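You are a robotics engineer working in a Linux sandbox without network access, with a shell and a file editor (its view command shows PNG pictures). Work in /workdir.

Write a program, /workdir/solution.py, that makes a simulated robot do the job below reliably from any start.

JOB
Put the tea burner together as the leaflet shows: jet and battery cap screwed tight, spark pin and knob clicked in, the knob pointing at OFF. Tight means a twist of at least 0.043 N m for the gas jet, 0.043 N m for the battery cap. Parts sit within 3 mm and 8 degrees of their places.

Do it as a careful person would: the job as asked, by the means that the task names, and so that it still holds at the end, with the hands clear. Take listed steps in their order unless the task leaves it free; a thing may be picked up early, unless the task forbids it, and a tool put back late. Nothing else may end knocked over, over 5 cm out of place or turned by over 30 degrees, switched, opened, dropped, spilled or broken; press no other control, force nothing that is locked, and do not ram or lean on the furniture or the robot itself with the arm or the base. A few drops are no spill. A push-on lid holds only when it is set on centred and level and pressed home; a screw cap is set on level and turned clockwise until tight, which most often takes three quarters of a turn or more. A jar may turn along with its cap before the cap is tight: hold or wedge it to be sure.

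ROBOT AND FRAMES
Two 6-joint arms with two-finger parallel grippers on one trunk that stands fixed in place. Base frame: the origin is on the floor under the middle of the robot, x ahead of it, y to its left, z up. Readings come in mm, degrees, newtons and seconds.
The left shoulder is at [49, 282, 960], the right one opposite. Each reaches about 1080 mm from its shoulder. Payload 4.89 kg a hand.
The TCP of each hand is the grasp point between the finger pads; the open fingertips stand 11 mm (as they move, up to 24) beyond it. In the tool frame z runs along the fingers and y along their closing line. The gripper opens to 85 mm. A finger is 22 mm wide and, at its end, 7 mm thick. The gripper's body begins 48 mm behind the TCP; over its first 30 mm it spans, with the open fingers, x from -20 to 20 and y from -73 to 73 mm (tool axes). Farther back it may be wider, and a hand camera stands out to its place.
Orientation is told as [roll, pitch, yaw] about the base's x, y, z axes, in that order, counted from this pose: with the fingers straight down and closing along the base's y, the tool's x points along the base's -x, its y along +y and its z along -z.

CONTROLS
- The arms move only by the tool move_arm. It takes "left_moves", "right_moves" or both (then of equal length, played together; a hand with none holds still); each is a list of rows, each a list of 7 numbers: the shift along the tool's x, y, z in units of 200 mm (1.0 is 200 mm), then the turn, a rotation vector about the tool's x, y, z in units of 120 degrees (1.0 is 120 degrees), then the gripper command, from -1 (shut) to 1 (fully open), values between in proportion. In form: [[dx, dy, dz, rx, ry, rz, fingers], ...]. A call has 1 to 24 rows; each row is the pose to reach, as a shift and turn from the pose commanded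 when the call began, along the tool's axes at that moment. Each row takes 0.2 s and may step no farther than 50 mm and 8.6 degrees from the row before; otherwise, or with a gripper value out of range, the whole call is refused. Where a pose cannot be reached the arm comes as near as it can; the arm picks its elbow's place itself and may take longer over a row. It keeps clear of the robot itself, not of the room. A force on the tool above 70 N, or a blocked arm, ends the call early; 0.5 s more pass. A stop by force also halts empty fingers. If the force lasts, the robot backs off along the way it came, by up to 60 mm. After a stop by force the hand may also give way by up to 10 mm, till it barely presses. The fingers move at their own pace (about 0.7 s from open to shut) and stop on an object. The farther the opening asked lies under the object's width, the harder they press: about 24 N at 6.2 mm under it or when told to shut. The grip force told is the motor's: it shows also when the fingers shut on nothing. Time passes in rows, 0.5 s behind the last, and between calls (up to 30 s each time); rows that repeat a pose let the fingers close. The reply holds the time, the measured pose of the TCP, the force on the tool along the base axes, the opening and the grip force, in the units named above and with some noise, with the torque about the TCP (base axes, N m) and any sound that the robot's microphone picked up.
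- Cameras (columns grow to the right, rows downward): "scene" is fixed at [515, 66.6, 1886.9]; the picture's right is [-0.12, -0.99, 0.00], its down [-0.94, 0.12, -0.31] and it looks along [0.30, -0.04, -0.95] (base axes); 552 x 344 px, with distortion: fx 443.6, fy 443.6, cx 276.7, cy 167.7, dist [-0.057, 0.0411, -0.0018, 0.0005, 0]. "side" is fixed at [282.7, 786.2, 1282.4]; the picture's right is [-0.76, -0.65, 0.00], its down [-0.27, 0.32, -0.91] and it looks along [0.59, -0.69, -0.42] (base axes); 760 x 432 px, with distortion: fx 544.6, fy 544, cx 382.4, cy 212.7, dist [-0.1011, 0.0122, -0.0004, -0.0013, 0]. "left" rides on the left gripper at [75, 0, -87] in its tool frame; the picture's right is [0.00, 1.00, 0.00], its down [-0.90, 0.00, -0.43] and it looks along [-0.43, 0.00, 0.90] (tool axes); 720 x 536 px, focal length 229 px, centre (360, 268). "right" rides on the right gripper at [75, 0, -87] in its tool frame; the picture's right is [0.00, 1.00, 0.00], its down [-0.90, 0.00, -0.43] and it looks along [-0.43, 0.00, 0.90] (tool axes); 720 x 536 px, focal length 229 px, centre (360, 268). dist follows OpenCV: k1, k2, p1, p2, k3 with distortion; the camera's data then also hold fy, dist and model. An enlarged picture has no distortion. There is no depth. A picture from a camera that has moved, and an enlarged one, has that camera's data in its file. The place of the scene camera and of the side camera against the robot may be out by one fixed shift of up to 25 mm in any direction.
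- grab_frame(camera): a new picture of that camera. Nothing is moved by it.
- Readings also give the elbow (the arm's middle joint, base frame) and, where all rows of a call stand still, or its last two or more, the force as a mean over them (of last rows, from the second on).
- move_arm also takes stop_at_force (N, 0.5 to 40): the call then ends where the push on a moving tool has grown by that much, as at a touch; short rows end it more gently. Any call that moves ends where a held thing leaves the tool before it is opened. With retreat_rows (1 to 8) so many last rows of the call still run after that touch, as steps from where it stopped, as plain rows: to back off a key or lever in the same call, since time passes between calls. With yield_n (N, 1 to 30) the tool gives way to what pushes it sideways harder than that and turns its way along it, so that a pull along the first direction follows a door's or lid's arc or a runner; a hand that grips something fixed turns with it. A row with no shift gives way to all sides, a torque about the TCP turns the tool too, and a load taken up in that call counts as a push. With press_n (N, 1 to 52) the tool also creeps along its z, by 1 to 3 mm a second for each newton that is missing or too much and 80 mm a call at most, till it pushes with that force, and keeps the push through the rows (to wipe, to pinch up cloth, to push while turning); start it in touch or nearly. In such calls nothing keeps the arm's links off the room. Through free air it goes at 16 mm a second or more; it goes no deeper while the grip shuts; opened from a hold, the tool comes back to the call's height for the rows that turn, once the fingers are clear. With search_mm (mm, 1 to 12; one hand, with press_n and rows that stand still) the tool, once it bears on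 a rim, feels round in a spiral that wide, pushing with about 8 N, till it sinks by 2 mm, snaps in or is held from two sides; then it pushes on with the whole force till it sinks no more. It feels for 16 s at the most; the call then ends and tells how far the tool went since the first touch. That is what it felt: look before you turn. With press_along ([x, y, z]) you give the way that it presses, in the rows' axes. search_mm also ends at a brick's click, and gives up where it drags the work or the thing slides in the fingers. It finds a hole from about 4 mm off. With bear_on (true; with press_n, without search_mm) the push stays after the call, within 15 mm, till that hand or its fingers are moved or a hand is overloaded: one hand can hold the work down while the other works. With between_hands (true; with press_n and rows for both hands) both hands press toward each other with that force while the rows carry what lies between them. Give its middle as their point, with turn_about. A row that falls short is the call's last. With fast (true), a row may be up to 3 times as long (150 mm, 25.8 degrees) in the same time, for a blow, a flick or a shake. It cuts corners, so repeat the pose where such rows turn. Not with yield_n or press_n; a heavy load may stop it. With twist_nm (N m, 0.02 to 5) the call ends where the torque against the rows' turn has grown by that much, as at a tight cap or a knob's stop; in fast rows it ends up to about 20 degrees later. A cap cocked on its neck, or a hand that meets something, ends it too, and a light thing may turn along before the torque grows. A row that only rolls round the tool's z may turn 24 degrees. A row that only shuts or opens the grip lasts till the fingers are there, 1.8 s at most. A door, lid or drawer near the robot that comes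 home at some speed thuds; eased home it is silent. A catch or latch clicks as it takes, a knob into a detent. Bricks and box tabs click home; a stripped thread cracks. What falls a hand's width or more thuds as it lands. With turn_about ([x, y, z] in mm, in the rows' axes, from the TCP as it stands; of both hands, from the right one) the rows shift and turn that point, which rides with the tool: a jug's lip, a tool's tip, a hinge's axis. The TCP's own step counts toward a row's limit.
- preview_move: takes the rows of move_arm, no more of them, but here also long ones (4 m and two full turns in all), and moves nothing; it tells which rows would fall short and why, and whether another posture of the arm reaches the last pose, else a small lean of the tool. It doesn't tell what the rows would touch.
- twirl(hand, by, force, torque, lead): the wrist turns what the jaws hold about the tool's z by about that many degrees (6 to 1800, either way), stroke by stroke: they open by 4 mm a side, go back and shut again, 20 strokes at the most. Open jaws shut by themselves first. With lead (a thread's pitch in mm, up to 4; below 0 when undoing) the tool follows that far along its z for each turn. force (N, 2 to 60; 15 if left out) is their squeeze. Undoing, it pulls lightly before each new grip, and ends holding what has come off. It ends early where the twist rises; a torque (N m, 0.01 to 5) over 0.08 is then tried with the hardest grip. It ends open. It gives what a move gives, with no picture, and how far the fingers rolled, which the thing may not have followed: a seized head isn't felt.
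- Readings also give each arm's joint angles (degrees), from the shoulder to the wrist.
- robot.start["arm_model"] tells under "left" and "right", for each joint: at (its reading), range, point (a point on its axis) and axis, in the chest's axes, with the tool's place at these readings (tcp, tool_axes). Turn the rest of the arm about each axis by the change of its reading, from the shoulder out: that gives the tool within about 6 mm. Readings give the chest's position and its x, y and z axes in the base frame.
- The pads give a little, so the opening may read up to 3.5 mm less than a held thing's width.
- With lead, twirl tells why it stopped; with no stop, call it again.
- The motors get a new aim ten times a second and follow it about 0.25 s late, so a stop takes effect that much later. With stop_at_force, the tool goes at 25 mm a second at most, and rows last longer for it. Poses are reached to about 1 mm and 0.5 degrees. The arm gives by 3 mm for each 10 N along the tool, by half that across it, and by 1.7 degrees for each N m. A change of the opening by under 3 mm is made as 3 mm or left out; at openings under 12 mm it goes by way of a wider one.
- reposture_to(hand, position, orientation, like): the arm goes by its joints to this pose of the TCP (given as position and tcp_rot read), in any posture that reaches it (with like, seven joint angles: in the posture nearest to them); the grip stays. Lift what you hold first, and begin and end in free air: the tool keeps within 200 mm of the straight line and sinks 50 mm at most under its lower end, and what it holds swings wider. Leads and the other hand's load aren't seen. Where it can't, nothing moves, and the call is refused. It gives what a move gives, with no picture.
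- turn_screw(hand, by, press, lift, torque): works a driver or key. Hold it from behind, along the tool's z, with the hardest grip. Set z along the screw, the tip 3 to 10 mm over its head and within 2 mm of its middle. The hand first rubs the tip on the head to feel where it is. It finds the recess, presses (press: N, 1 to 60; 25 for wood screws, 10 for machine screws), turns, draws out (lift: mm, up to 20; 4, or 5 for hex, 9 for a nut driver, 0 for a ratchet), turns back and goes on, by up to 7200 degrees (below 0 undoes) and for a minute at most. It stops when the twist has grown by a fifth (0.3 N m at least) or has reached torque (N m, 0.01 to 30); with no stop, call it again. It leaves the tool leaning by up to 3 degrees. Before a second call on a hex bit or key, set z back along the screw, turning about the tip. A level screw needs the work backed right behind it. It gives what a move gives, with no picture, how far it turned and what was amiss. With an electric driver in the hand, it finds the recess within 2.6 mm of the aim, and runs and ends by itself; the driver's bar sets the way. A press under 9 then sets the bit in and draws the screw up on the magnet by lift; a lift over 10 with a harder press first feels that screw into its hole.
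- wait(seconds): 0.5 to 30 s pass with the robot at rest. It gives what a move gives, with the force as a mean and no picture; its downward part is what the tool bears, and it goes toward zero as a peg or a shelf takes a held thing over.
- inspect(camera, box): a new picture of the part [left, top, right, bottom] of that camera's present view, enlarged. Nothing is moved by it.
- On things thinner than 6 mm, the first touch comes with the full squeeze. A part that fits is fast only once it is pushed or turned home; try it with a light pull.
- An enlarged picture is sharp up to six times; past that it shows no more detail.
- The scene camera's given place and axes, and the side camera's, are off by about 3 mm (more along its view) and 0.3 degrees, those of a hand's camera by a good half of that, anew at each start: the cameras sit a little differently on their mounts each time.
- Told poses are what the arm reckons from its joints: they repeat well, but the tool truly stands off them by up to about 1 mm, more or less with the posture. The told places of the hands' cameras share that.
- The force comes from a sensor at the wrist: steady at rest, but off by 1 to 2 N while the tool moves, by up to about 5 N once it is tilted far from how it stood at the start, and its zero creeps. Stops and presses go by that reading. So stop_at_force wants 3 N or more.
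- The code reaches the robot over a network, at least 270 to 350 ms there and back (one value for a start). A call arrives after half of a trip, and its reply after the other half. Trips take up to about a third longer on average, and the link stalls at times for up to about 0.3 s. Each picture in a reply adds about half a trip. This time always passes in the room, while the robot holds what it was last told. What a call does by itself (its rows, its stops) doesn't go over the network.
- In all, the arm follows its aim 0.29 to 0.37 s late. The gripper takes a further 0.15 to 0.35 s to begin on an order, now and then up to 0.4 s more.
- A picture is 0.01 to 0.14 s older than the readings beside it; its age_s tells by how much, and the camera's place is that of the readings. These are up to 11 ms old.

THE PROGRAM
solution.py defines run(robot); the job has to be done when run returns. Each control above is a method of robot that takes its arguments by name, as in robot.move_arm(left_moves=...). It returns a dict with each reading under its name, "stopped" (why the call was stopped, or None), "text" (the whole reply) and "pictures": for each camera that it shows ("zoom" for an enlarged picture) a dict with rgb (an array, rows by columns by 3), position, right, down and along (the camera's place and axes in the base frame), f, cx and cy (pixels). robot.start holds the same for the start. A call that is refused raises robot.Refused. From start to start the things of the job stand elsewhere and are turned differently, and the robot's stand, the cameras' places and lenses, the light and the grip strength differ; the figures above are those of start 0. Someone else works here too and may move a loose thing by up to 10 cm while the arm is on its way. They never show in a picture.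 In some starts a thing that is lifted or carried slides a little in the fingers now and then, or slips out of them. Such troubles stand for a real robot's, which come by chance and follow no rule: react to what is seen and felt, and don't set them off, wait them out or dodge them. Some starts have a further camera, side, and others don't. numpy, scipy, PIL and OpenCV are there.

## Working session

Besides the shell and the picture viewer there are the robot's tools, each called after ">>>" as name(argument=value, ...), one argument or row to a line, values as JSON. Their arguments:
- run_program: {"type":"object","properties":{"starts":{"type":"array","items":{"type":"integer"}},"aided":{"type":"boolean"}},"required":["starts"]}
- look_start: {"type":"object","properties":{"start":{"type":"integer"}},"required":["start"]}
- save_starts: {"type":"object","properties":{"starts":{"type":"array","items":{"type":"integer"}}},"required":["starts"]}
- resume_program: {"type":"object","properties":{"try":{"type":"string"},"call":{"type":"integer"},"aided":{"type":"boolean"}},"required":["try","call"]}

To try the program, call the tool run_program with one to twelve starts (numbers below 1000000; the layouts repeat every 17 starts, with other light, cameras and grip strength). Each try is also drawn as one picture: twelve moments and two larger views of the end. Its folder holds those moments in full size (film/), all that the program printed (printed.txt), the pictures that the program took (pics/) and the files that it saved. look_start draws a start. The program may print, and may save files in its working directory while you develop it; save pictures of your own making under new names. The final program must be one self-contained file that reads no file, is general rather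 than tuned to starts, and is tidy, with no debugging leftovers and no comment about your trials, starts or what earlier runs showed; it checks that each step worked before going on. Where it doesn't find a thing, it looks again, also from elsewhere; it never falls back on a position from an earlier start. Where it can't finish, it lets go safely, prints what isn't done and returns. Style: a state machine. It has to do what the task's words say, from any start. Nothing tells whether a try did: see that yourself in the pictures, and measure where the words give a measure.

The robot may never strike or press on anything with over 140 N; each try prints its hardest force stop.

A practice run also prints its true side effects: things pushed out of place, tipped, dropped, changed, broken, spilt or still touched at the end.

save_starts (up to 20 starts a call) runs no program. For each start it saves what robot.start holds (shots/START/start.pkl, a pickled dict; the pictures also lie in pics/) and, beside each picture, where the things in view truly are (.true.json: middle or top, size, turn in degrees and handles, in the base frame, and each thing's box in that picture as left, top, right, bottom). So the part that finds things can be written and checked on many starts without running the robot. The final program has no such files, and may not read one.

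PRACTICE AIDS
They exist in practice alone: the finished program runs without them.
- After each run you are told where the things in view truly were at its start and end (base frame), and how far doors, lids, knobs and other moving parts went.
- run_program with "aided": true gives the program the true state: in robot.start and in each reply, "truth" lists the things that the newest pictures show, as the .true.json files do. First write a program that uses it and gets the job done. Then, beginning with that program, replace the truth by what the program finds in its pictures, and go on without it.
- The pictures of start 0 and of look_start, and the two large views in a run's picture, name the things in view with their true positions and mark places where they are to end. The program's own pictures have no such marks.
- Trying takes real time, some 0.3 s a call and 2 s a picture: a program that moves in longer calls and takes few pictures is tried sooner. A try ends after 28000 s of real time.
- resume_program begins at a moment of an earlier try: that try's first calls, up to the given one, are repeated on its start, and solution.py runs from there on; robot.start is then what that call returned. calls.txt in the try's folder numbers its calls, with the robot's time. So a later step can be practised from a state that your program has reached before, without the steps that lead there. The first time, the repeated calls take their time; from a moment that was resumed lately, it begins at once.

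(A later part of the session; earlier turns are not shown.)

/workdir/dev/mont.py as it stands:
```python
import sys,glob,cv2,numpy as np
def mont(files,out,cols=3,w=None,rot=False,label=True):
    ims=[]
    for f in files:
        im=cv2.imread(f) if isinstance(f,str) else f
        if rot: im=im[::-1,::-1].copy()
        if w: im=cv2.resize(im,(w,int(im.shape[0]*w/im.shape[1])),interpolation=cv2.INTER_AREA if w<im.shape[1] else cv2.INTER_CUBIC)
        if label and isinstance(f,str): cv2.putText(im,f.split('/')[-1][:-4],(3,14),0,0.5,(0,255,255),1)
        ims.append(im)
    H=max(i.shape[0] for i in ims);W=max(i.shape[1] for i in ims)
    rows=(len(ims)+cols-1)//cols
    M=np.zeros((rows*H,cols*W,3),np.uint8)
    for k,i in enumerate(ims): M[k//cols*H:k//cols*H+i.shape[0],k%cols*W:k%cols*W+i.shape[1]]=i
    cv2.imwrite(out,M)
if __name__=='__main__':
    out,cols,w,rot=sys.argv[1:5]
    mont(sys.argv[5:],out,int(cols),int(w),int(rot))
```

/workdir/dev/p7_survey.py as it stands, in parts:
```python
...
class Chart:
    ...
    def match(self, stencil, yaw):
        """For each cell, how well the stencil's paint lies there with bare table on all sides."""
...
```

```bash
cd /workdir/dev; cat p6_plan.py p1_geometry.py; cat dbg.py
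```

```text
# ---------------------------------------------------------------- the parts and their grips

ROUND = tuple(range(0, 360, 15))
SIXTHS = tuple(range(0, 360, 60))
QUARTERS = (0, 90, 180, 270)
BOTH_WAYS = (0, 180)
LEANS = (0, 6, -6, 12, -12, 18, -18, 25, -25, 33, -33)
STEEP_LEANS = (0, 18, -18, 36, -36, 45, -45, 54, -54)


@dataclass
class Grip:
    """A way to hold a part: the tool's pose in the part's frame, and the openings on it and round it."""
    tool: np.ndarray
    width: float
    opening: float
    cost: float


def pinches(point, width, floor, yaws=(0,), leans=LEANS, roll=0.0, cost=0.0, rest=np.eye(4)):
    """Grips whose pads meet the part round a point, and reach down to the floor's height.

    They are laid out for the part resting as `rest` has it, at yaw 0 closing along y.
    """
    grips = []
    for lean in leans:
        sine, cosine = abs(math.sin(math.radians(lean))), math.cos(math.radians(lean))
        depth = point[2] - floor
        behind = depth * sine / cosine
        ahead = min(depth * cosine / max(sine, 1e-6), 2 * PAD / cosine - behind)
        corner = shift(x=(ahead - behind) / 2, z=-depth)
        pad = corner @ turn(y=abs(lean)) @ shift(x=-PAD, z=tip_reach(width)) @ FINGERS_DOWN
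        pad = turn(z=180) @ pad @ turn(z=180) if lean < 0 else pad
        for yaw in yaws:
            tool = inv(rest) @ shift(*point) @ turn(z=yaw) @ turn(x=roll) @ pad
            for gap, extra in ((16, 0), (8, 1.5)):
                grips.append(Grip(tool, width, min(width + gap, WIDE_OPEN), cost + extra))
    return grips


def about_axis(grips, angles):
    return [Grip(turn(z=a) @ g.tool, g.width, g.opening, g.cost) for a in angles for g in grips]


def knob_grips():
    """Across the knob's bar, or round its skirt where the pads miss the bar's corners, which would turn it."""
    grips = pinches((0, 0, 19), 11.5, 13, BOTH_WAYS)
    for yaws, cost in (((0, 15, 30, 45, 90, 135, 150, 165), 2), ((59, 121), 6)):
        grips += about_axis(pinches((0, 0, 5), 38, 1.5, yaws, LEANS[::2] + (-40, -47), cost=cost), BOTH_WAYS)
    return grips


def on_deck(x, y, z):
    return shift(x, y, DECK + z)


@dataclass
class Part:
    """One step of the leaflet."""
    name: str
    seat: np.ndarray            # its pose on the body
    entry: float                # how far over its seat it begins to go in
    symmetry: tuple             # the turns about its axis that leave it alike
    grips: list
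    mate: str = 'body'          # what it is aimed by
    proud: float = 0.0          # how far over its seat it stays till it is clicked or screwed home
    pitch: float = 0.0          # of its thread, if it has one
    turns: float = 0.0          # that its thread takes
    lies: bool = False          # whether it rests on its side, as the spark pin does
    reversible: bool = False    # whether it is alike either way up
    plain: float = 0.4          # the share of its edges that must show; those of thin bars are faint

    @property
    def shape(self):
        return SHAPES[self.name]

    @property
    def rest(self):
        return PIN_LYING if self.lies else np.eye(4)

    @property
    def keyed(self):
        """Whether its turn about its axis matters in the end."""
        return self.symmetry != ROUND and not self.pitch


PIN_LYING = shift(z=5) @ turn(y=90) @ shift(z=-19.5)
PIN_IN_BLOCK = shift(26, 0, 15)
PARTS = {part.name: part for part in (
    Part('gas jet', on_deck(0, 0, 13), 5.5, SIXTHS, pinches((0, 0, 6), 14.2, 1.8, yaws=(90,)),
         proud=3.5, pitch=1.0, turns=3),
    Part('drip ring', on_deck(0, 0, 0), 9, (0,),
         about_axis(pinches((0, 63.6, 12), 4.8, 7.5, (0,), roll=-9)
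                    + pinches((0, 63.6, 12), 4.8, 7.5, (180,), roll=9), ROUND)),
    Part('spark pin', on_deck(*PIN_SOCKET, 1.3), 7.5, ROUND,
         pinches((0, 0, 26), 10, 17)
         + pinches((3, 0, 5), 10, 1, BOTH_WAYS, STEEP_LEANS, rest=PIN_LYING)
         + [grip for x in (-15, 15) for grip in pinches((x, 0, 5), 10, 1, BOTH_WAYS, (0,), cost=1.5, rest=PIN_LYING)]
         + [grip for y in (0, -6, 6) for grip in pinches((0, y, 5), 39, 1, (90, 270), (0,), cost=3, rest=PIN_LYING)],
         proud=7.0, lies=True),
    Part('burner cup', on_deck(0, 0, 3), 11, ROUND, pinches((0, 0, 27), 58, 20)),
    Part('flame ring', on_deck(0, 0, 30), 7, ROUND, pinches((0, 0, 11.5), 58, 7.2), 'burner cup'),
    Part('burner cap', on_deck(0, 0, 40), 7, ROUND, pinches((0, 0, 9), 54, 7.0), 'flame ring'),
    Part('pan support', on_deck(0, 0, 0.5), 5, QUARTERS,
         about_axis(pinches((0, 60.2, 59), 45.5, 54, BOTH_WAYS, LEANS + (40, -40, 47, -47))
                    + pinches((72, 0, 54), 5, 40, BOTH_WAYS, cost=15), (45,)), plain=0.25),
    Part('trivet', on_deck(0, 0, 57.5), 8, QUARTERS, pinches((29, 0, 16), 4.6, 10, BOTH_WAYS), 'pan support',
         plain=0.33),
    Part('knob collar', on_deck(*VALVE, 0), 9, ROUND, pinches((0, 0, 5), 48, 1.5), reversible=True),
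    Part('gas knob', on_deck(*VALVE, 8.5), 12, (0,), knob_grips(), proud=2.0),
    Part('battery', on_deck(*BATTERY_TUBE, -28), 40, ROUND, pinches((0, 0, 45.5), 14.2, 41.7)),
    Part('battery cap', on_deck(*BATTERY_TUBE, 4), 10, ROUND, pinches((0, 0, 16), 30, 10),
         proud=4.0, pitch=2.0, turns=2),
)}
BLOCK = Part('block', np.eye(4), 0, (0,),
             [grip for x in (0, -20, 20) for grip in pinches((x, 0, 17), 50, 12.5, BOTH_WAYS, cost=abs(x) / 20)])


# ---------------------------------------------------------------- planning a carry

TIGHT, SNUG, EASY, ROOMY, WRIST_ROOM = 1.5, 4.5, 10.5, 19.5, 60.0
STEEPEST = 58.0
REGRIP_COST = 8.0
BUMP_COST = 8.0


class Relief:
    """The height of whatever stands on the table, cell by cell, and the tool poses at which a hand was stopped."""

    CELL, CORNER, SIZE = 1.5, np.array([350.0, -900.0]), np.array([700, 1200])

    def __init__(self, table, clouds, bumps=()):
        self.table, self.bumps = table, bumps
        self.heights = np.full(self.SIZE, table, np.float32)
        self.grown = {}
        for cloud in clouds:
            np.maximum.at(self.heights, self.cells(cloud), cloud[:, 2].astype(np.float32))

    def cells(self, points):
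        at = np.clip(((points[..., :2] - self.CORNER) / self.CELL).astype(int), 0, self.SIZE - 1)
        return at[..., 0], at[..., 1]

    def under(self, points, margin):
        """The greatest height within the margin round each point; for a margin below zero, the least."""
        if margin not in self.grown:
            width = 2 * round(abs(margin) / self.CELL) + 1
            brush = cv2.getStructuringElement(cv2.MORPH_ELLIPSE if margin < ROOMY else cv2.MORPH_RECT, (width, width))
            self.grown[margin] = (cv2.dilate if margin > 0 else cv2.erode)(self.heights, brush)
        return self.grown[margin][self.cells(points)]

    def overlap(self, poses, points, margin):
        """For each pose, how far it must rise for the points that ride with it to be clear."""
        world = riding(poses, points)
        return (self.under(world, margin) - world[..., 2]).max(-1)

    def gap(self, poses, points):
        """For each pose, how far it must rise or sink for the points to rest on something."""
        return np.clip(0, self.overlap(poses, points, -SNUG), self.overlap(poses, points, SNUG))

    def room(self, points):
        """How far each point is from the nearest thing."""
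        bare = (self.heights < self.table + 1).astype(np.uint8)
        return cv2.distanceTransform(bare, cv2.DIST_L2, 5)[self.cells(points)] * self.CELL


def strain(hand, poses, grip, relief):
    """How awkward each tool pose is for the hand, and infinite where it can't be had."""
    spare, roll, wrist = hand.posture(poses)
    tilt = np.degrees(np.arccos(np.clip(-poses[:, 2, 2], -1, 1)))
    possible = (spare > 8) & (np.abs(roll) < 163) & (tilt < STEEPEST)
    cost = np.where(possible, (roll / 130) ** 2 + (tilt / 20) ** 2, np.inf)
    cost[(relief.under(wrist, WRIST_ROOM) + WRIST_ROOM > wrist[..., 2]).any(1)] = np.inf
    cost += np.maximum(-hand.side * wrist[:, 2, 1] - 100, 0) / 60 + (4 * poses[:, 2, 1]) ** 2
    for bump in relief.bumps:
        alike = np.abs((poses * bump)[:, :3, :3].sum(1)).min(1) > 0.985
        cost += BUMP_COST * (alike & (np.linalg.norm((poses - bump)[:, :3, 3], axis=1) < 15))
    left = np.flatnonzero(np.isfinite(cost))
    if len(left):
        poses = poses[left]
        fingers = np.vstack([gripper_points(round(grip.opening), 4), gripper_points(round(grip.width), 4)])
        lifted = poses.copy()
        lifted[:, 2, 3] += np.maximum(relief.overlap(poses, np.vstack([fingers, HOUSING]), ROOMY) + 14, 45)
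        spare = hand.posture(lifted)[0]
        hits = (relief.overlap(poses, fingers, TIGHT) > -0.3) | (relief.overlap(poses, HOUSING, EASY) > -5)
        cost[left] += (np.where(hits | (spare < 3), np.inf, np.maximum(25 - spare, 0) / 12)
                       + 2.5 * (relief.overlap(poses, fingers, SNUG) > 0)
                       + 0.8 * (relief.overlap(poses, fingers, EASY) > 0)
                       + 1.5 * (relief.overlap(poses, HOUSING, ROOMY) > -15))
    return cost


def best_turn(hand, grip, pose, angles, relief):
    """Of a part's poses turned by these angles, the one that suits the grip best, after its cost."""
    poses = np.array([pose @ turn(z=a) for a in angles])
    costs = strain(hand, poses @ grip.tool, grip, relief)
    return costs.min(), poses[costs.argmin()]


def best_seat(hand, grip, part, seat, relief):
    """The same at the part's seat; a part that is screwed on goes where a long stroke begins."""
    if not part.pitch:
        return best_turn(hand, grip, seat, part.symmetry, relief)
    poses = np.array([seat @ turn(z=-a) for a in ROUND])
    costs = strain(hand, poses @ grip.tool, grip, relief)
    ahead = np.array([np.roll(costs, -k) for k in range(len(ROUND))])
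    length = np.isfinite(np.cumsum(ahead, 0)).sum(0)
    stretched = np.maximum(30 - hand.posture(poses @ grip.tool)[0], 0)
    costs = np.where(length > 6, costs.min() + 40 / np.maximum(length, 1) + stretched / 8, np.inf)
    return costs.min(), poses[costs.argmin()]


@dataclass
class Move:
    """One carry of a thing by one hand: to its seat, or to another place on the table."""
    cost: float
    part: Part
    hand: Hand
    grip: Grip
    source: np.ndarray
    target: np.ndarray
    final: bool = False
    tipping: bool = False       # whether the thing is left to drop onto its foot


def cheapest(moves, count):
    return sorted((move for move in moves if np.isfinite(move.cost)), key=lambda move: move.cost)[:count]


def ways_to_take(hands, part, pose, relief):
    """Moves, as yet without a target, for each grip that is free on a part."""
    for hand in hands:
        for grip in part.grips:
            cost, source = best_turn(hand, grip, pose, part.symmetry, relief)
            if np.isfinite(cost):
                yield Move(cost + grip.cost, part, hand, grip, source, source)


def to_rest(move, rest, relief, extra=0.0):
    cost, target = best_turn(move.hand, move.grip, rest, move.part.symmetry, relief)
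    return replace(move, cost=move.cost + cost + extra, target=target, final=False, tipping=False)


def to_seat(move, seat, relief):
    cost, target = best_seat(move.hand, move.grip, move.part, seat, relief)
    return replace(move, cost=move.cost + cost, target=target, final=True, tipping=False)


def from_above(move, rest):
    """Whether the move's grip could take the part as it rests."""
    return any(tilt_of(rest @ turn(z=a) @ move.grip.tool) > 180 - STEEPEST for a in move.part.symmetry)


def plan_moves(hands, part, pose, seat, relief, rests):
    """The first carries of the easiest ways to the seat; `rests` lists poses to put the part down in."""
    picks = list(ways_to_take(hands, part, pose, relief))
    moves, picks = [to_seat(pick, seat, relief) for pick in picks], cheapest(picks, 10)
    places = ways_to_take(hands, part, seat, relief) if rests else ()
    places = cheapest((place for place in places if from_above(place, rests[0][0])), 16)
    best = min([move.cost for move in moves], default=np.inf)
    for rest, cost in rests if picks and places and best > picks[0].cost + places[0].cost + REGRIP_COST - 2 else ():
        cost += REGRIP_COST + min(to_rest(place, rest, relief).cost for place in places)
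        if cost + picks[0].cost < best + 2:
            moves += [to_rest(pick, rest, relief, cost) for pick in picks]
            best = min(move.cost for move in moves)
    return cheapest(moves, 24)


def grips_when_fallen(part, pose):
    """Grips at the widest place of a fallen part, each with the heading of its top and the tool's lean toward that."""
    points = moved(pose, part.shape.points)
    tops = [heading(pose[:3, 2])] if tilt_of(pose) < 155 else heading(pose[:3, 1]) + np.array(SIXTHS)
    for top, yaw in [(top, top) for top in tops] + [(tops[0], tops[0] + 90)]:
        reach = points @ turn(z=yaw)[:3, 1]
        width, middle = np.ptp(reach), (reach.min() + reach.max()) / 2
        point = np.mean([points[side * (reach - middle) > width / 2 - 0.4].mean(0) for side in (-1, 1)], 0)
        floor = max(points[:, 2].min() + 1.2, point[2] - 6)
        if width < WIDE_OPEN - 12:
            for grip in pinches(point, width, floor, (yaw, yaw + 180), STEEP_LEANS, rest=pose):
                x, _, z = -(turn(z=-top) @ pose @ grip.tool)[:3, 2]
                yield grip, top, heading([z, x])


def plan_righting(hands, part, pose, relief, spots):
    """Carries that take a fallen part and stand it up, or else lay it where that can be done next."""
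    points, tilt, moves = part.shape.points, tilt_of(pose), []
    steady = 0.65 * heading([points[:, 2].mean(), np.ptp(points[points[:, 2] < 1, 0]) / 2])
    places = np.array([shift(*spot, relief.table) @ turn(z=a) for spot, _ in spots for a in ROUND])
    prices = np.repeat([cost for _, cost in spots], len(ROUND))
    steep = pinches((0, 0, 8), 30, 2, (0,), (45,)) + pinches((0, 0, 8), 30, 2, (180,), (-45,))
    afterwards = np.min([strain(hand, places @ grip.tool, grip, relief) for hand in hands for grip in steep], 0)
    for (grip, top, lean), hand in itertools.product(grips_when_fallen(part, pose), hands):
        taking = grip.cost + strain(hand, pose[None] @ grip.tool, grip, relief)[0]
        fingers = moved(grip.tool, gripper_points(round(grip.width), 4))
        swings = {min(tilt, lean + last_lean) for last_lean in (18, 36, 45, 54)}
        swings = [swung for swung in swings if swung > min(tilt - steady, 85)] + [0.0] * (abs(lean) < 20)
        for swung in swings if np.isfinite(taking) else ():
            attitude = turn(y=-swung) @ turn(z=-top) @ shift(*-moved(pose, part.shape.middle)) @ pose
            foot, tips = (moved(attitude, cloud)[:, 2].min() for cloud in (points, fingers))
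            fall = max(foot - tips + 1, 0)
            targets = places @ raised(attitude, fall - foot)
            costs = prices + strain(hand, targets @ grip.tool, grip, relief)
            costs += afterwards if tilt - swung > steady else 0
            cost = taking + costs.min() + (tilt - swung + fall) / 3
            moves.append(Move(cost, part, hand, grip, pose, targets[costs.argmin()], tipping=True))
    return cheapest(moves, 24)


"""Puts the tea burner together as its leaflet shows.

Lengths are in mm, angles in degrees, and a pose is a 4 x 4 matrix in the base frame.
"""
import copy
import functools
import itertools
import math
from dataclasses import dataclass, replace

import cv2
import numpy as np
from scipy.spatial.transform import Rotation

# ---------------------------------------------------------------- poses

UP = np.array([0.0, 0.0, 1.0])
FINGERS_DOWN = np.diag([-1.0, 1.0, -1.0, 1.0])
NO_POINTS = np.zeros((0, 3))


def shift(x=0.0, y=0.0, z=0.0):
    pose = np.eye(4)
    pose[:3, 3] = x, y, z
    return pose


def turn(x=0.0, y=0.0, z=0.0):
    """The pose turned by this rotation vector."""
    pose = np.eye(4)
    pose[:3, :3] = cv2.Rodrigues(np.radians([x, y, z]).astype(float))[0]
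    return pose


def turn_of(pose):
    return np.degrees(Rotation.from_matrix(pose[:3, :3]).as_rotvec())


def inv(pose):
    return np.linalg.inv(pose)


def moved(pose, points):
    return np.asarray(points, float) @ pose[:3, :3].T + pose[:3, 3]


def riding(poses, points):
    """The points as each of the poses carries them."""
    return points @ np.swapaxes(poses[..., :3, :3], -1, -2) + poses[..., None, :3, 3]


def turned_about(pose, point, rotation):
    return shift(*point) @ rotation @ shift(*-np.asarray(point, float)) @ pose


def norm(vector):
    return float(np.linalg.norm(vector))


def unit(vectors):
    vectors = np.asarray(vectors, float)
    return vectors / (np.linalg.norm(vectors, axis=-1, keepdims=True) + 1e-12)


def some(items, count):
    """At most so many of the items, evenly spread."""
    return np.asarray(items)[np.linspace(0, len(items) - 1, min(count, len(items))).round().astype(int)]


def wrap(angle, period=360.0):
    return (angle + period / 2) % period - period / 2


def heading(vector):
    return math.degrees(math.atan2(vector[1], vector[0]))


def angle_between(a, b):
    return math.degrees(math.acos(np.clip(unit(a) @ unit(b), -1.0, 1.0)))


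def tilt_of(pose):
    return angle_between(pose[:3, 2], UP)


def swing(a, b):
    """The shortest turn that takes direction a to direction b."""
    axis = np.cross(a, b)
    if norm(axis) < 1e-9:
        axis = np.cross(a, [0.6, 0.8, 0.0])
    return turn(*unit(axis) * angle_between(a, b))


import pickle, time, types, os
class Debug:
    lenient=False
    def __init__(s): s.n=0; s.t=0; s.k=0; s.views=[]; s.truth={}; s.quiet=False; s.sb=[]
    def fmt(s,a):
        if isinstance(a,np.ndarray) and a.shape==(4,4): return '[%.1f %.1f %.1f | yaw %.1f tilt %.1f]'%(*a[:3,3],heading(a[:3,0] if tilt_of(a)<80 or tilt_of(a)>100 else a[:3,2]),tilt_of(a))
        if isinstance(a,np.ndarray): return str(np.round(a,1).tolist())
        if isinstance(a,(float,np.floating)): return '%.2f'%a
        return str(a)
    def say(s,*a):
        if a[0]=='SETBACK' and 'anew' not in a[2] and 'otherwise' not in a[2]: s.sb.append('%d %s: %s'%(s.n,a[1].split()[-1],a[2].replace('it was ','').replace('it ','')[:16]))
        line='%3d %5.1f '%(s.n,s.t)+' '.join(map(s.fmt,a))
        if os.environ.get('SAY'): print(line)
        else:
            with open('log.txt','a') as f: f.write(line+'\n')
    def called(s,control,args,reply):
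        s.n+=1; s.t=reply.get('time',s.t)
        for t in reply.get('truth') or []: s.truth[t['name']]=t
        if control in('inspect','grab_frame'): return
        if control=='preview_move': return s.say('    preview',reply['text'][:600].replace('\n',' | '))
        h='left' if 'left_moves' in args or args.get('hand')=='left' else 'right'
        opts={k:(np.round(v,2).tolist() if isinstance(v,list) else v) for k,v in args.items() if 'moves' not in k and k!='hand'}
        extra=[l for l in reply['text'].split('\n') if l and not l.startswith(('left_','right_','chest','time','truth')) and 'joints allow a turn' not in l]
        s.say('    >',h[0],len(args.get(h+'_moves',[])),opts or '',reply[h+'_position'],reply[h+'_tcp_rot'],'F',reply[h+'_wrist_force'],'T',reply[h+'_torque'],'w',reply[h+'_grip_width'],reply[h+'_gripper_force'],' | '.join(extra)[:420])
    def looked(s,hand,view):
        view.tag=s.n
        c=np.eye(4); c[:3,:3]=view.axes.T; c[:3,3]=view.eye
        s.views.append(dict(n=s.n,hand=hand.name,camera=c,tool=hand.pose,opening=hand.opening,fits=[],picture=dict(rgb=cv2.imencode('.png',view.rgb)[1],f=view.focal,cx=view.centre[0]+.5,cy=view.centre[1]+.5),truth=dict(s.truth)))
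        view.rec=dict(r=s.views[-1],im=np.clip(view.rgb[::-1,::-1,::-1]*1.25,0,255).astype(np.uint8).copy(),line=0)
    def draw(s,im,view,name,p,col=(0,255,0)):
        v=view if np.ndim(view.screen) else view.toward(p)
        for u in [view.width-1,view.height-1]-view.project(v.visible_edges(SHAPES[name],p)[:,0])[0]:
            cv2.circle(im,(int(u[0]*16),int(u[1]*16)),10,col,-1,cv2.LINE_AA,4)
    def fitted(s,view,label,name,p,score,before):
        s.say(label.upper(),name,p,score,'moved',(p-before)[:3,3],'turn',turn_of(p@inv(before)))
        c=view.rec; r=c['r']; r['fits'].append((label,name,p,score,before)); pickle.dump(r,open('view_%03d.pkl'%r['n'],'wb'))
        s.draw(c['im'],view,name,p,{'mate':(255,255,0),'wide':(255,255,0),'slid':(0,0,255),'neighbour':(255,255,0)}.get(label,(0,255,0))); c['line']+=1
        cv2.putText(c['im'],'%d %s %s %.2f'%(r['n'],label,name,score),(5,26*c['line']),0,0.8,(0,255,255),2); cv2.imwrite('fit_%03d.jpg'%r['n'],c['im'])
    def surveyed(s,views,survey):
        ims=[]
        for v,r in zip(views,s.views[-len(views):]):
            im=v.rgb[::-1,::-1,::-1].copy(); pickle.dump(r,open('view_%03d.pkl'%r['n'],'wb'))
            for n,p in survey.poses.items():
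                if n!='body' or True: s.draw(im,v,n,p)
            ims.append(im)
        cv2.imwrite('survey_%03d.jpg'%s.n,np.hstack(ims))
        s.say('SURVEY',*[x for n,p in survey.poses.items() for x in (n,p[:2,3].round())])
    def planned(s,m):
        d=lambda p:'%s spare %d roll %d'%(s.fmt(p),*m.hand.posture(p)[:2])
        s.say('PLAN',m.part.name,round(m.cost,1),m.hand.name,'final' if m.final else 'VIA','w',m.grip.width,m.grip.opening,'pick',d(m.source@m.grip.tool),'place',d(m.target@m.grip.tool))
    def screwed(s,*a): pass
    def verdict(s,job):
        if 'truth' not in job.readings.robot.start: return
        s.truth={}; job.readings.call('grab_frame',camera='scene'); T=s.truth; b=T['tea burner body']
        B=shift(*b['centre'][:2],740)@turn(z=b['yaw']+90)@shift(21.7); bad=[]
        for n,p in PARTS.items():
            t=T.get({'trivet':'tea pan trivet'}.get(n,n))
            if t is None: bad.append(n+'?'); continue
            e=moved(inv(B@p.seat),[*t['centre'][:2],t['foot_top_z'][0]]); y=wrap(t['yaw']-b['yaw'],360/len(p.symmetry)) if len(p.symmetry)<5 else 0
            if norm(e[:2])>2.6 or abs(e[2])>1.3 or t['tilt']>3 or abs(y)>3: bad.append('%s %s yaw %d tilt %d'%(n,e.round(1),y,t['tilt']) if n in job.done else '-')
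        print('VERDICT',bad or 'ok','setbacks',' / '.join(s.sb))
    def entered(s,job,state):
        s.say('== '+state.__name__)
        d={k:v for k,v in job.__dict__.items() if k not in('readings','hands','move')}
        m=job.move; d['ground']=job.ground and job.ground.__dict__
        ck=dict(job=d,state=state.__name__,n=s.n,t=s.t,latest={k:v for k,v in job.readings.latest.items() if k not in('pictures','truth')},
            hands=[dict({k:v for k,v in h.__dict__.items() if k not in('readings','lens')},lens=(h.lens.width,h.lens.height,h.lens.focal)) for h in job.hands],
            move=m and dict(m.__dict__,hand=job.hands.index(m.hand),grip=m.grip.__dict__,part=m.part.name))
        try:
            if s.n!=getattr(s,'saved',-1): open('ck_%03d.pkl'%s.n,'wb').write(__import__('zlib').compress(pickle.dumps(ck)))
        except Exception as e: s.say('CKFAIL',e)
        s.saved=s.n
    def restore(s,robot,ck):
        job=Job.__new__(Job); job.__dict__.update(ck['job']); s.n,s.t=ck['n'],ck['t']
        if job.ground: g=Ground.__new__(Ground); g.__dict__.update(job.ground); job.ground=g
        job.readings=Readings(robot); job.readings.latest={**ck['latest'],**robot.start}; job.hands=[]
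        for d in ck['hands']:
            h=Hand.__new__(Hand); h.__dict__.update(d); h.readings=job.readings; h.lens=types.SimpleNamespace(**dict(zip(('width','height','focal'),d['lens']))); job.hands.append(h); h.__dict__.setdefault('aim',h.pose)
        m=ck['move']; job.move=m and Move(**dict(m,hand=job.hands[m['hand']],grip=Grip(**m['grip']),part=PARTS.get(m['part'],BLOCK)))
        return job,getattr(job,ck['state'])
debug=Debug()
```

```bash
cd /workdir/dev; R=../runs/042_start242; ls $R/fit_0[5-9]*.jpg $R/fit_10*.jpg; python mont.py /tmp/m.png 3 620 0 $R/fit_063.jpg $R/fit_070.jpg $R/fit_088.jpg $R/fit_091.jpg $R/fit_095.jpg $R/fit_101.jpg; grep -n "loose" $R/log.txt | head; cat x10.py; cat mr.sh; cat ck.py
```

```text
../runs/042_start242/fit_055.jpg
../runs/042_start242/fit_058.jpg
../runs/042_start242/fit_063.jpg
../runs/042_start242/fit_064.jpg
../runs/042_start242/fit_070.jpg
../runs/042_start242/fit_072.jpg
../runs/042_start242/fit_075.jpg
../runs/042_start242/fit_078.jpg
../runs/042_start242/fit_085.jpg
../runs/042_start242/fit_088.jpg
../runs/042_start242/fit_091.jpg
../runs/042_start242/fit_095.jpg
../runs/042_start242/fit_096.jpg
../runs/042_start242/fit_101.jpg
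45: 15  41.9    loose [899.8 -76.1 842.7 | yaw -2.5 tilt 1.5] 0.97 [-0.1, -1.8, 1.7]
119: 63 159.1    loose [902.6 -70.7 825.0 | yaw -1.8 tilt 2.9] 0.70 [2.4, 2.6, -3.6]
186: 95 271.8    loose [899.7 -73.7 825.8 | yaw -2.9 tilt 7.1] 0.26 [3.2, 1.2, -5.8]
200:101 285.0    loose [901.4 -74.3 821.9 | yaw -1.1 tilt 4.9] 0.28 [3.0, 0.4, -8.8]
266:125 369.6    loose [860.7 -458.2 824.0 | yaw -61.0 tilt 4.4] 0.68 [-0.5, -1.1, -6.0]
336:160 441.2    loose [882.7 -486.8 829.4 | yaw -60.0 tilt 2.0] 0.81 [-0.3, 0.5, 0.3]
def run(robot):
    job,state=debug.restore(robot,CK)
    for h in job.hands: h.aim=h.pose
    job.held=None; job.poses.pop('battery',None); job.lost_at=job.seat(PARTS['battery'])[:3,3]; job.move=None
    state=job.survey
    while state:
        debug.entered(job,state); state=state()
    print('done',job.done[-1:],debug.sb)
# mr.sh STEPS run:call ...   (resume build holding several checkpoints)
cd /workdir/dev; sh build.sh; cat core.py > ../solution.py; steps=$1; shift
python - $steps "$@" >> ../solution.py <<'P'
import sys,base64
L=[base64.b64encode(open('/workdir/runs/%s/ck_%03d.pkl'%(a.split(':')[0],int(a.split(':')[1])),'rb').read()) for a in sys.argv[2:]]
print('import base64,zlib\nCKS=[pickle.loads(zlib.decompress(base64.b64decode(b))) for b in %r]'%L)
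print('''
def run(robot):
    key=lambda c:sum(norm(np.subtract(c['latest'][h+'_position'],robot.start[h+'_position'])) for h in('left','right'))
    job,state=debug.restore(robot,min(CKS,key=key)); n=len(job.done)+%s
    while state and len(job.done)<n:
        debug.entered(job,state); state=state()
    print('done',job.done[-1:],debug.sb)
'''%sys.argv[1])
P
python -m py_compile ../solution.py
import os; os.environ['SAY']='1'
import sys,zlib,pickle,types
from core import *
def load(run,n):
    ck=pickle.loads(zlib.decompress(open('/workdir/runs/%s/ck_%03d.pkl'%(run,n),'rb').read()))
    r=types.SimpleNamespace(start={})
    job,state=debug.restore(r,ck)
    return job
```

View /tmp/m.png

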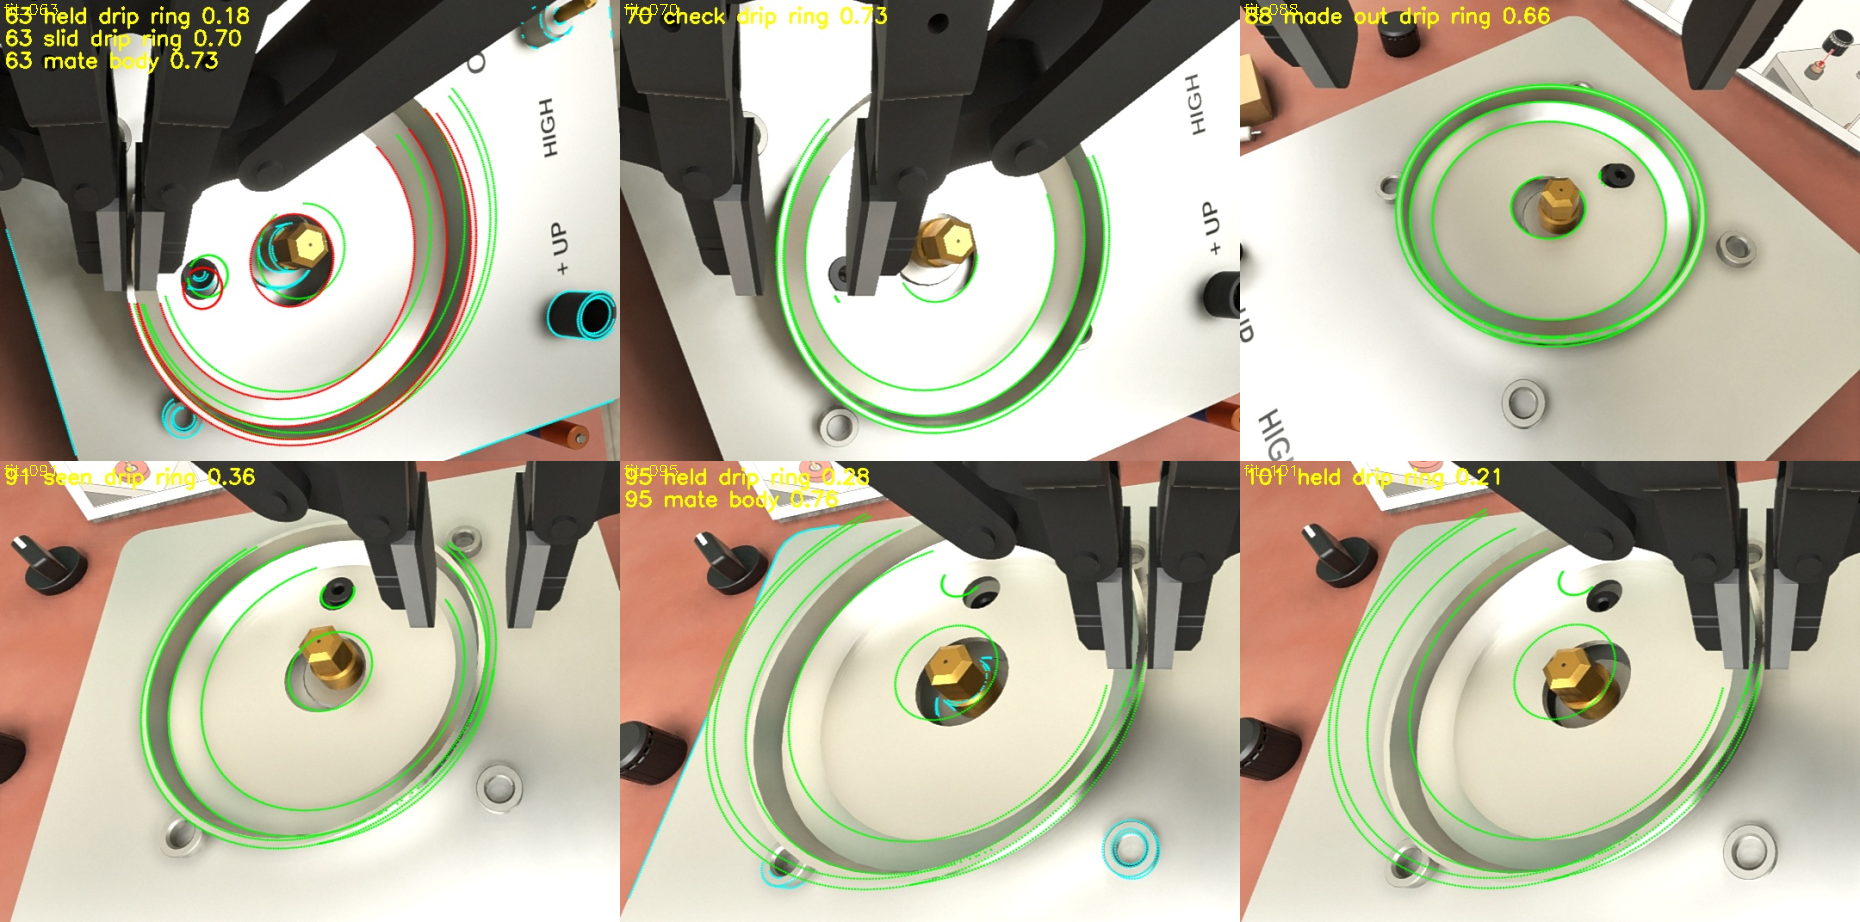

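```bash
cd /workdir/dev; python - <<'P'
import glob,re,collections,numpy as np
S=collections.defaultdict(list)
for f in sorted(glob.glob('../runs/04[12]_*/log.txt')+glob.glob('../runs/03[3-9]_*/log.txt')):
    last={}
    for l in open(f):
        m=re.match(r'\s*(\d+)\s+\S+ (HELD|SLID) ([a-z ]+) \[.*?\] (\d\.\d\d)',l)
        if m: last[(m[1],m[3])]=(float(m[4]),m[2])
    for (n,p),(s,k) in last.items(): S[p].append((s,k[0],f.split('/')[2][:3]+f.split('/')[2][9:],n))
for p,v in S.items():
    v.sort(); print(p,len(v),'slid',sum(x[1]=='S' for x in v),'med',v[len(v)//2][0],' '.join('%.2f%s(%s:%s)'%x for x in v[:5]))
print([x for x in S['drip ring'] if x[1]=='S'])
print([x for x in S['pan support'] if x[1]=='S'])
print([x for x in S['trivet'] if x[1]=='S'])
print([x for x in S['gas knob'] if x[1]=='S'])
P
grep -n "def settle" -A22 p7_survey.py; cat vw.py | head -30
```

```text
gas jet 29 slid 0 med 0.89 0.71H(042238:16) 0.77H(042249:16) 0.78H(041227:16) 0.78H(041233:16) 0.79H(042244:16)
drip ring 34 slid 13 med 0.67 0.21H(042240:51) 0.21H(042242:101) 0.26H(033201:50) 0.28H(042242:95) 0.32S(042244:87)
spark pin 29 slid 0 med 0.81 0.69H(042244:129) 0.71H(041224:110) 0.71H(042232:96) 0.74H(041231:81) 0.77H(033208:110)
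burner cup 28 slid 0 med 0.66 0.54H(042249:129) 0.58H(042245:123) 0.59H(041231:96) 0.61H(042241:116) 0.64H(041225:121)
flame ring 28 slid 0 med 0.82 0.73H(042245:136) 0.76H(042237:107) 0.79H(041224:138) 0.79H(041229:119) 0.79H(041230:118)
burner cap 28 slid 0 med 0.84 0.77H(042245:149) 0.78H(042236:120) 0.79H(041231:122) 0.79H(041233:105) 0.79H(041234:122)
pan support 27 slid 0 med 0.56 0.47H(042243:151) 0.49H(041226:155) 0.49H(042232:151) 0.52H(03722:220) 0.53H(033208:173)
trivet 28 slid 0 med 0.6 0.49H(042238:166) 0.52H(042249:184) 0.53H(041231:150) 0.53H(042238:160) 0.54H(042241:170)
knob collar 27 slid 0 med 0.81 0.74H(042245:190) 0.75H(041231:164) 0.75H(042249:197) 0.78H(041230:172) 0.79H(041225:188)
gas knob 27 slid 1 med 0.8 0.63H(041226:208) 0.65H(041229:187) 0.65H(042243:205) 0.67H(041224:206) 0.67H(041228:197)
battery 27 slid 0 med 0.86 0.79H(037208:340) 0.79H(042237:192) 0.79H(042238:210) 0.80H(033208:237) 0.80H(042232:207)
battery cap 28 slid 0 med 0.87 0.76H(042237:206) 0.77H(042232:222) 0.82H(041224:234) 0.82H(042238:224) 0.84H(033208:250)
[(0.32, 'S', '042244', '87'), (0.62, 'S', '033208', '76'), (0.64, 'S', '041231', '57'), (0.67, 'S', '041234', '67'), (0.67, 'S', '041235', '50'), (0.67, 'S', '042236', '65'), (0.67, 'S', '042239', '53'), (0.68, 'S', '042242', '125'), (0.69, 'S', '041233', '50'), (0.7, 'S', '041229', '66'), (0.7, 'S', '042242', '63'), (0.75, 'S', '041226', '66'), (0.75, 'S', '042243', '62')]
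[]
[]
[(0.76, 'S', '042232', '193')]
130:def settle(view, name, pose, reach, past, trust_turn=False):
131-    """Fits a resting thing to a picture, trying each turn of it that looks much alike from above."""
132-    shape, views = SHAPES[name], [view.toward(pose, past)]
133-    symmetry = PARTS[name].symmetry if name in PARTS else (0,)
134-    standing, sliding = abs(pose[2, 2]) > 0.7, motions_of(x=reach, y=reach)
135-    if standing and symmetry == ROUND:
136-        return fit_shape(views, shape, pose, sliding, 2)
137-    if trust_turn:
138-        trials = [pose]
139-    elif standing and is_round(shape.points):
140-        trials = [pose @ turn(z=a) for a in range(0, 360 // len(symmetry), 20)]
141-    else:
142-        trials = [turned_about(pose, moved(pose, shape.points.mean(0)), turn(z=a)) for a in BOTH_WAYS]
143-    motions = np.vstack([sliding, motions_of(pose if standing else np.eye(4), c=4 if trust_turn else 12)])
144-    return max((fit_shape(views, shape, trial, motions, 3) for trial in trials), key=lambda fit: fit[1])
145-
146-
147-class Survey:
148-    """What pictures from high over the table show on it."""
149-
150-    def __init__(self, views, table, earlier):
151-        self.charts = [Chart(view, table) for view in views]
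152-        self.table, self.earlier = table, earlier
from s4 import *
def views(name,labels=('seen','held','check'),runs='0*'):
    for f in sorted(glob.glob('/workdir/runs/%s/view_*.pkl'%runs)):
        r=pickle.load(open(f,'rb'))
        for label,n,p,score,before in r['fits']:
            if n==name and label in labels:
                pic=dict(r['picture'],rgb=cv2.imdecode(r['picture']['rgb'],1))
                v=View(pic,r['camera'],moved(r['tool'],gripper_points(round(r['opening']),1.2)))
                yield f[14:],label,v,p,score,before,r
def over(view,items,out=600,gain=1.6,pad=1.15,past=()):
    P=np.vstack([moved(p,s.points[::9]) for s,p in items]); uv=view.project(P)[0]; uv=uv[view.inside(uv)]
    lo,hi=uv.min(0),uv.max(0); c=(lo+hi)/2; r=(hi-lo).max()/2*pad+4; k=out/2/r
    M=np.array([[-k,0,out/2+k*c[0]],[0,-k,out/2+k*c[1]]])
    im=cv2.warpAffine(np.clip(255*(view.rgb[...,::-1]/255)**(1/gain),0,255).astype(np.uint8),M,(out,out),flags=cv2.INTER_CUBIC)
    for (s,p),col in zip(items,[(0,255,0),(0,0,255),(255,255,0)]*9):
        e=view.toward(p,past).visible_edges(s,p)[:,0]
        for u in view.project(e)[0]@M[:,:2].T+M[:,2]:
            cv2.circle(im,(int(u[0]*16),int(u[1]*16)),14,col,-1,cv2.LINE_AA,4)
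    return im
```

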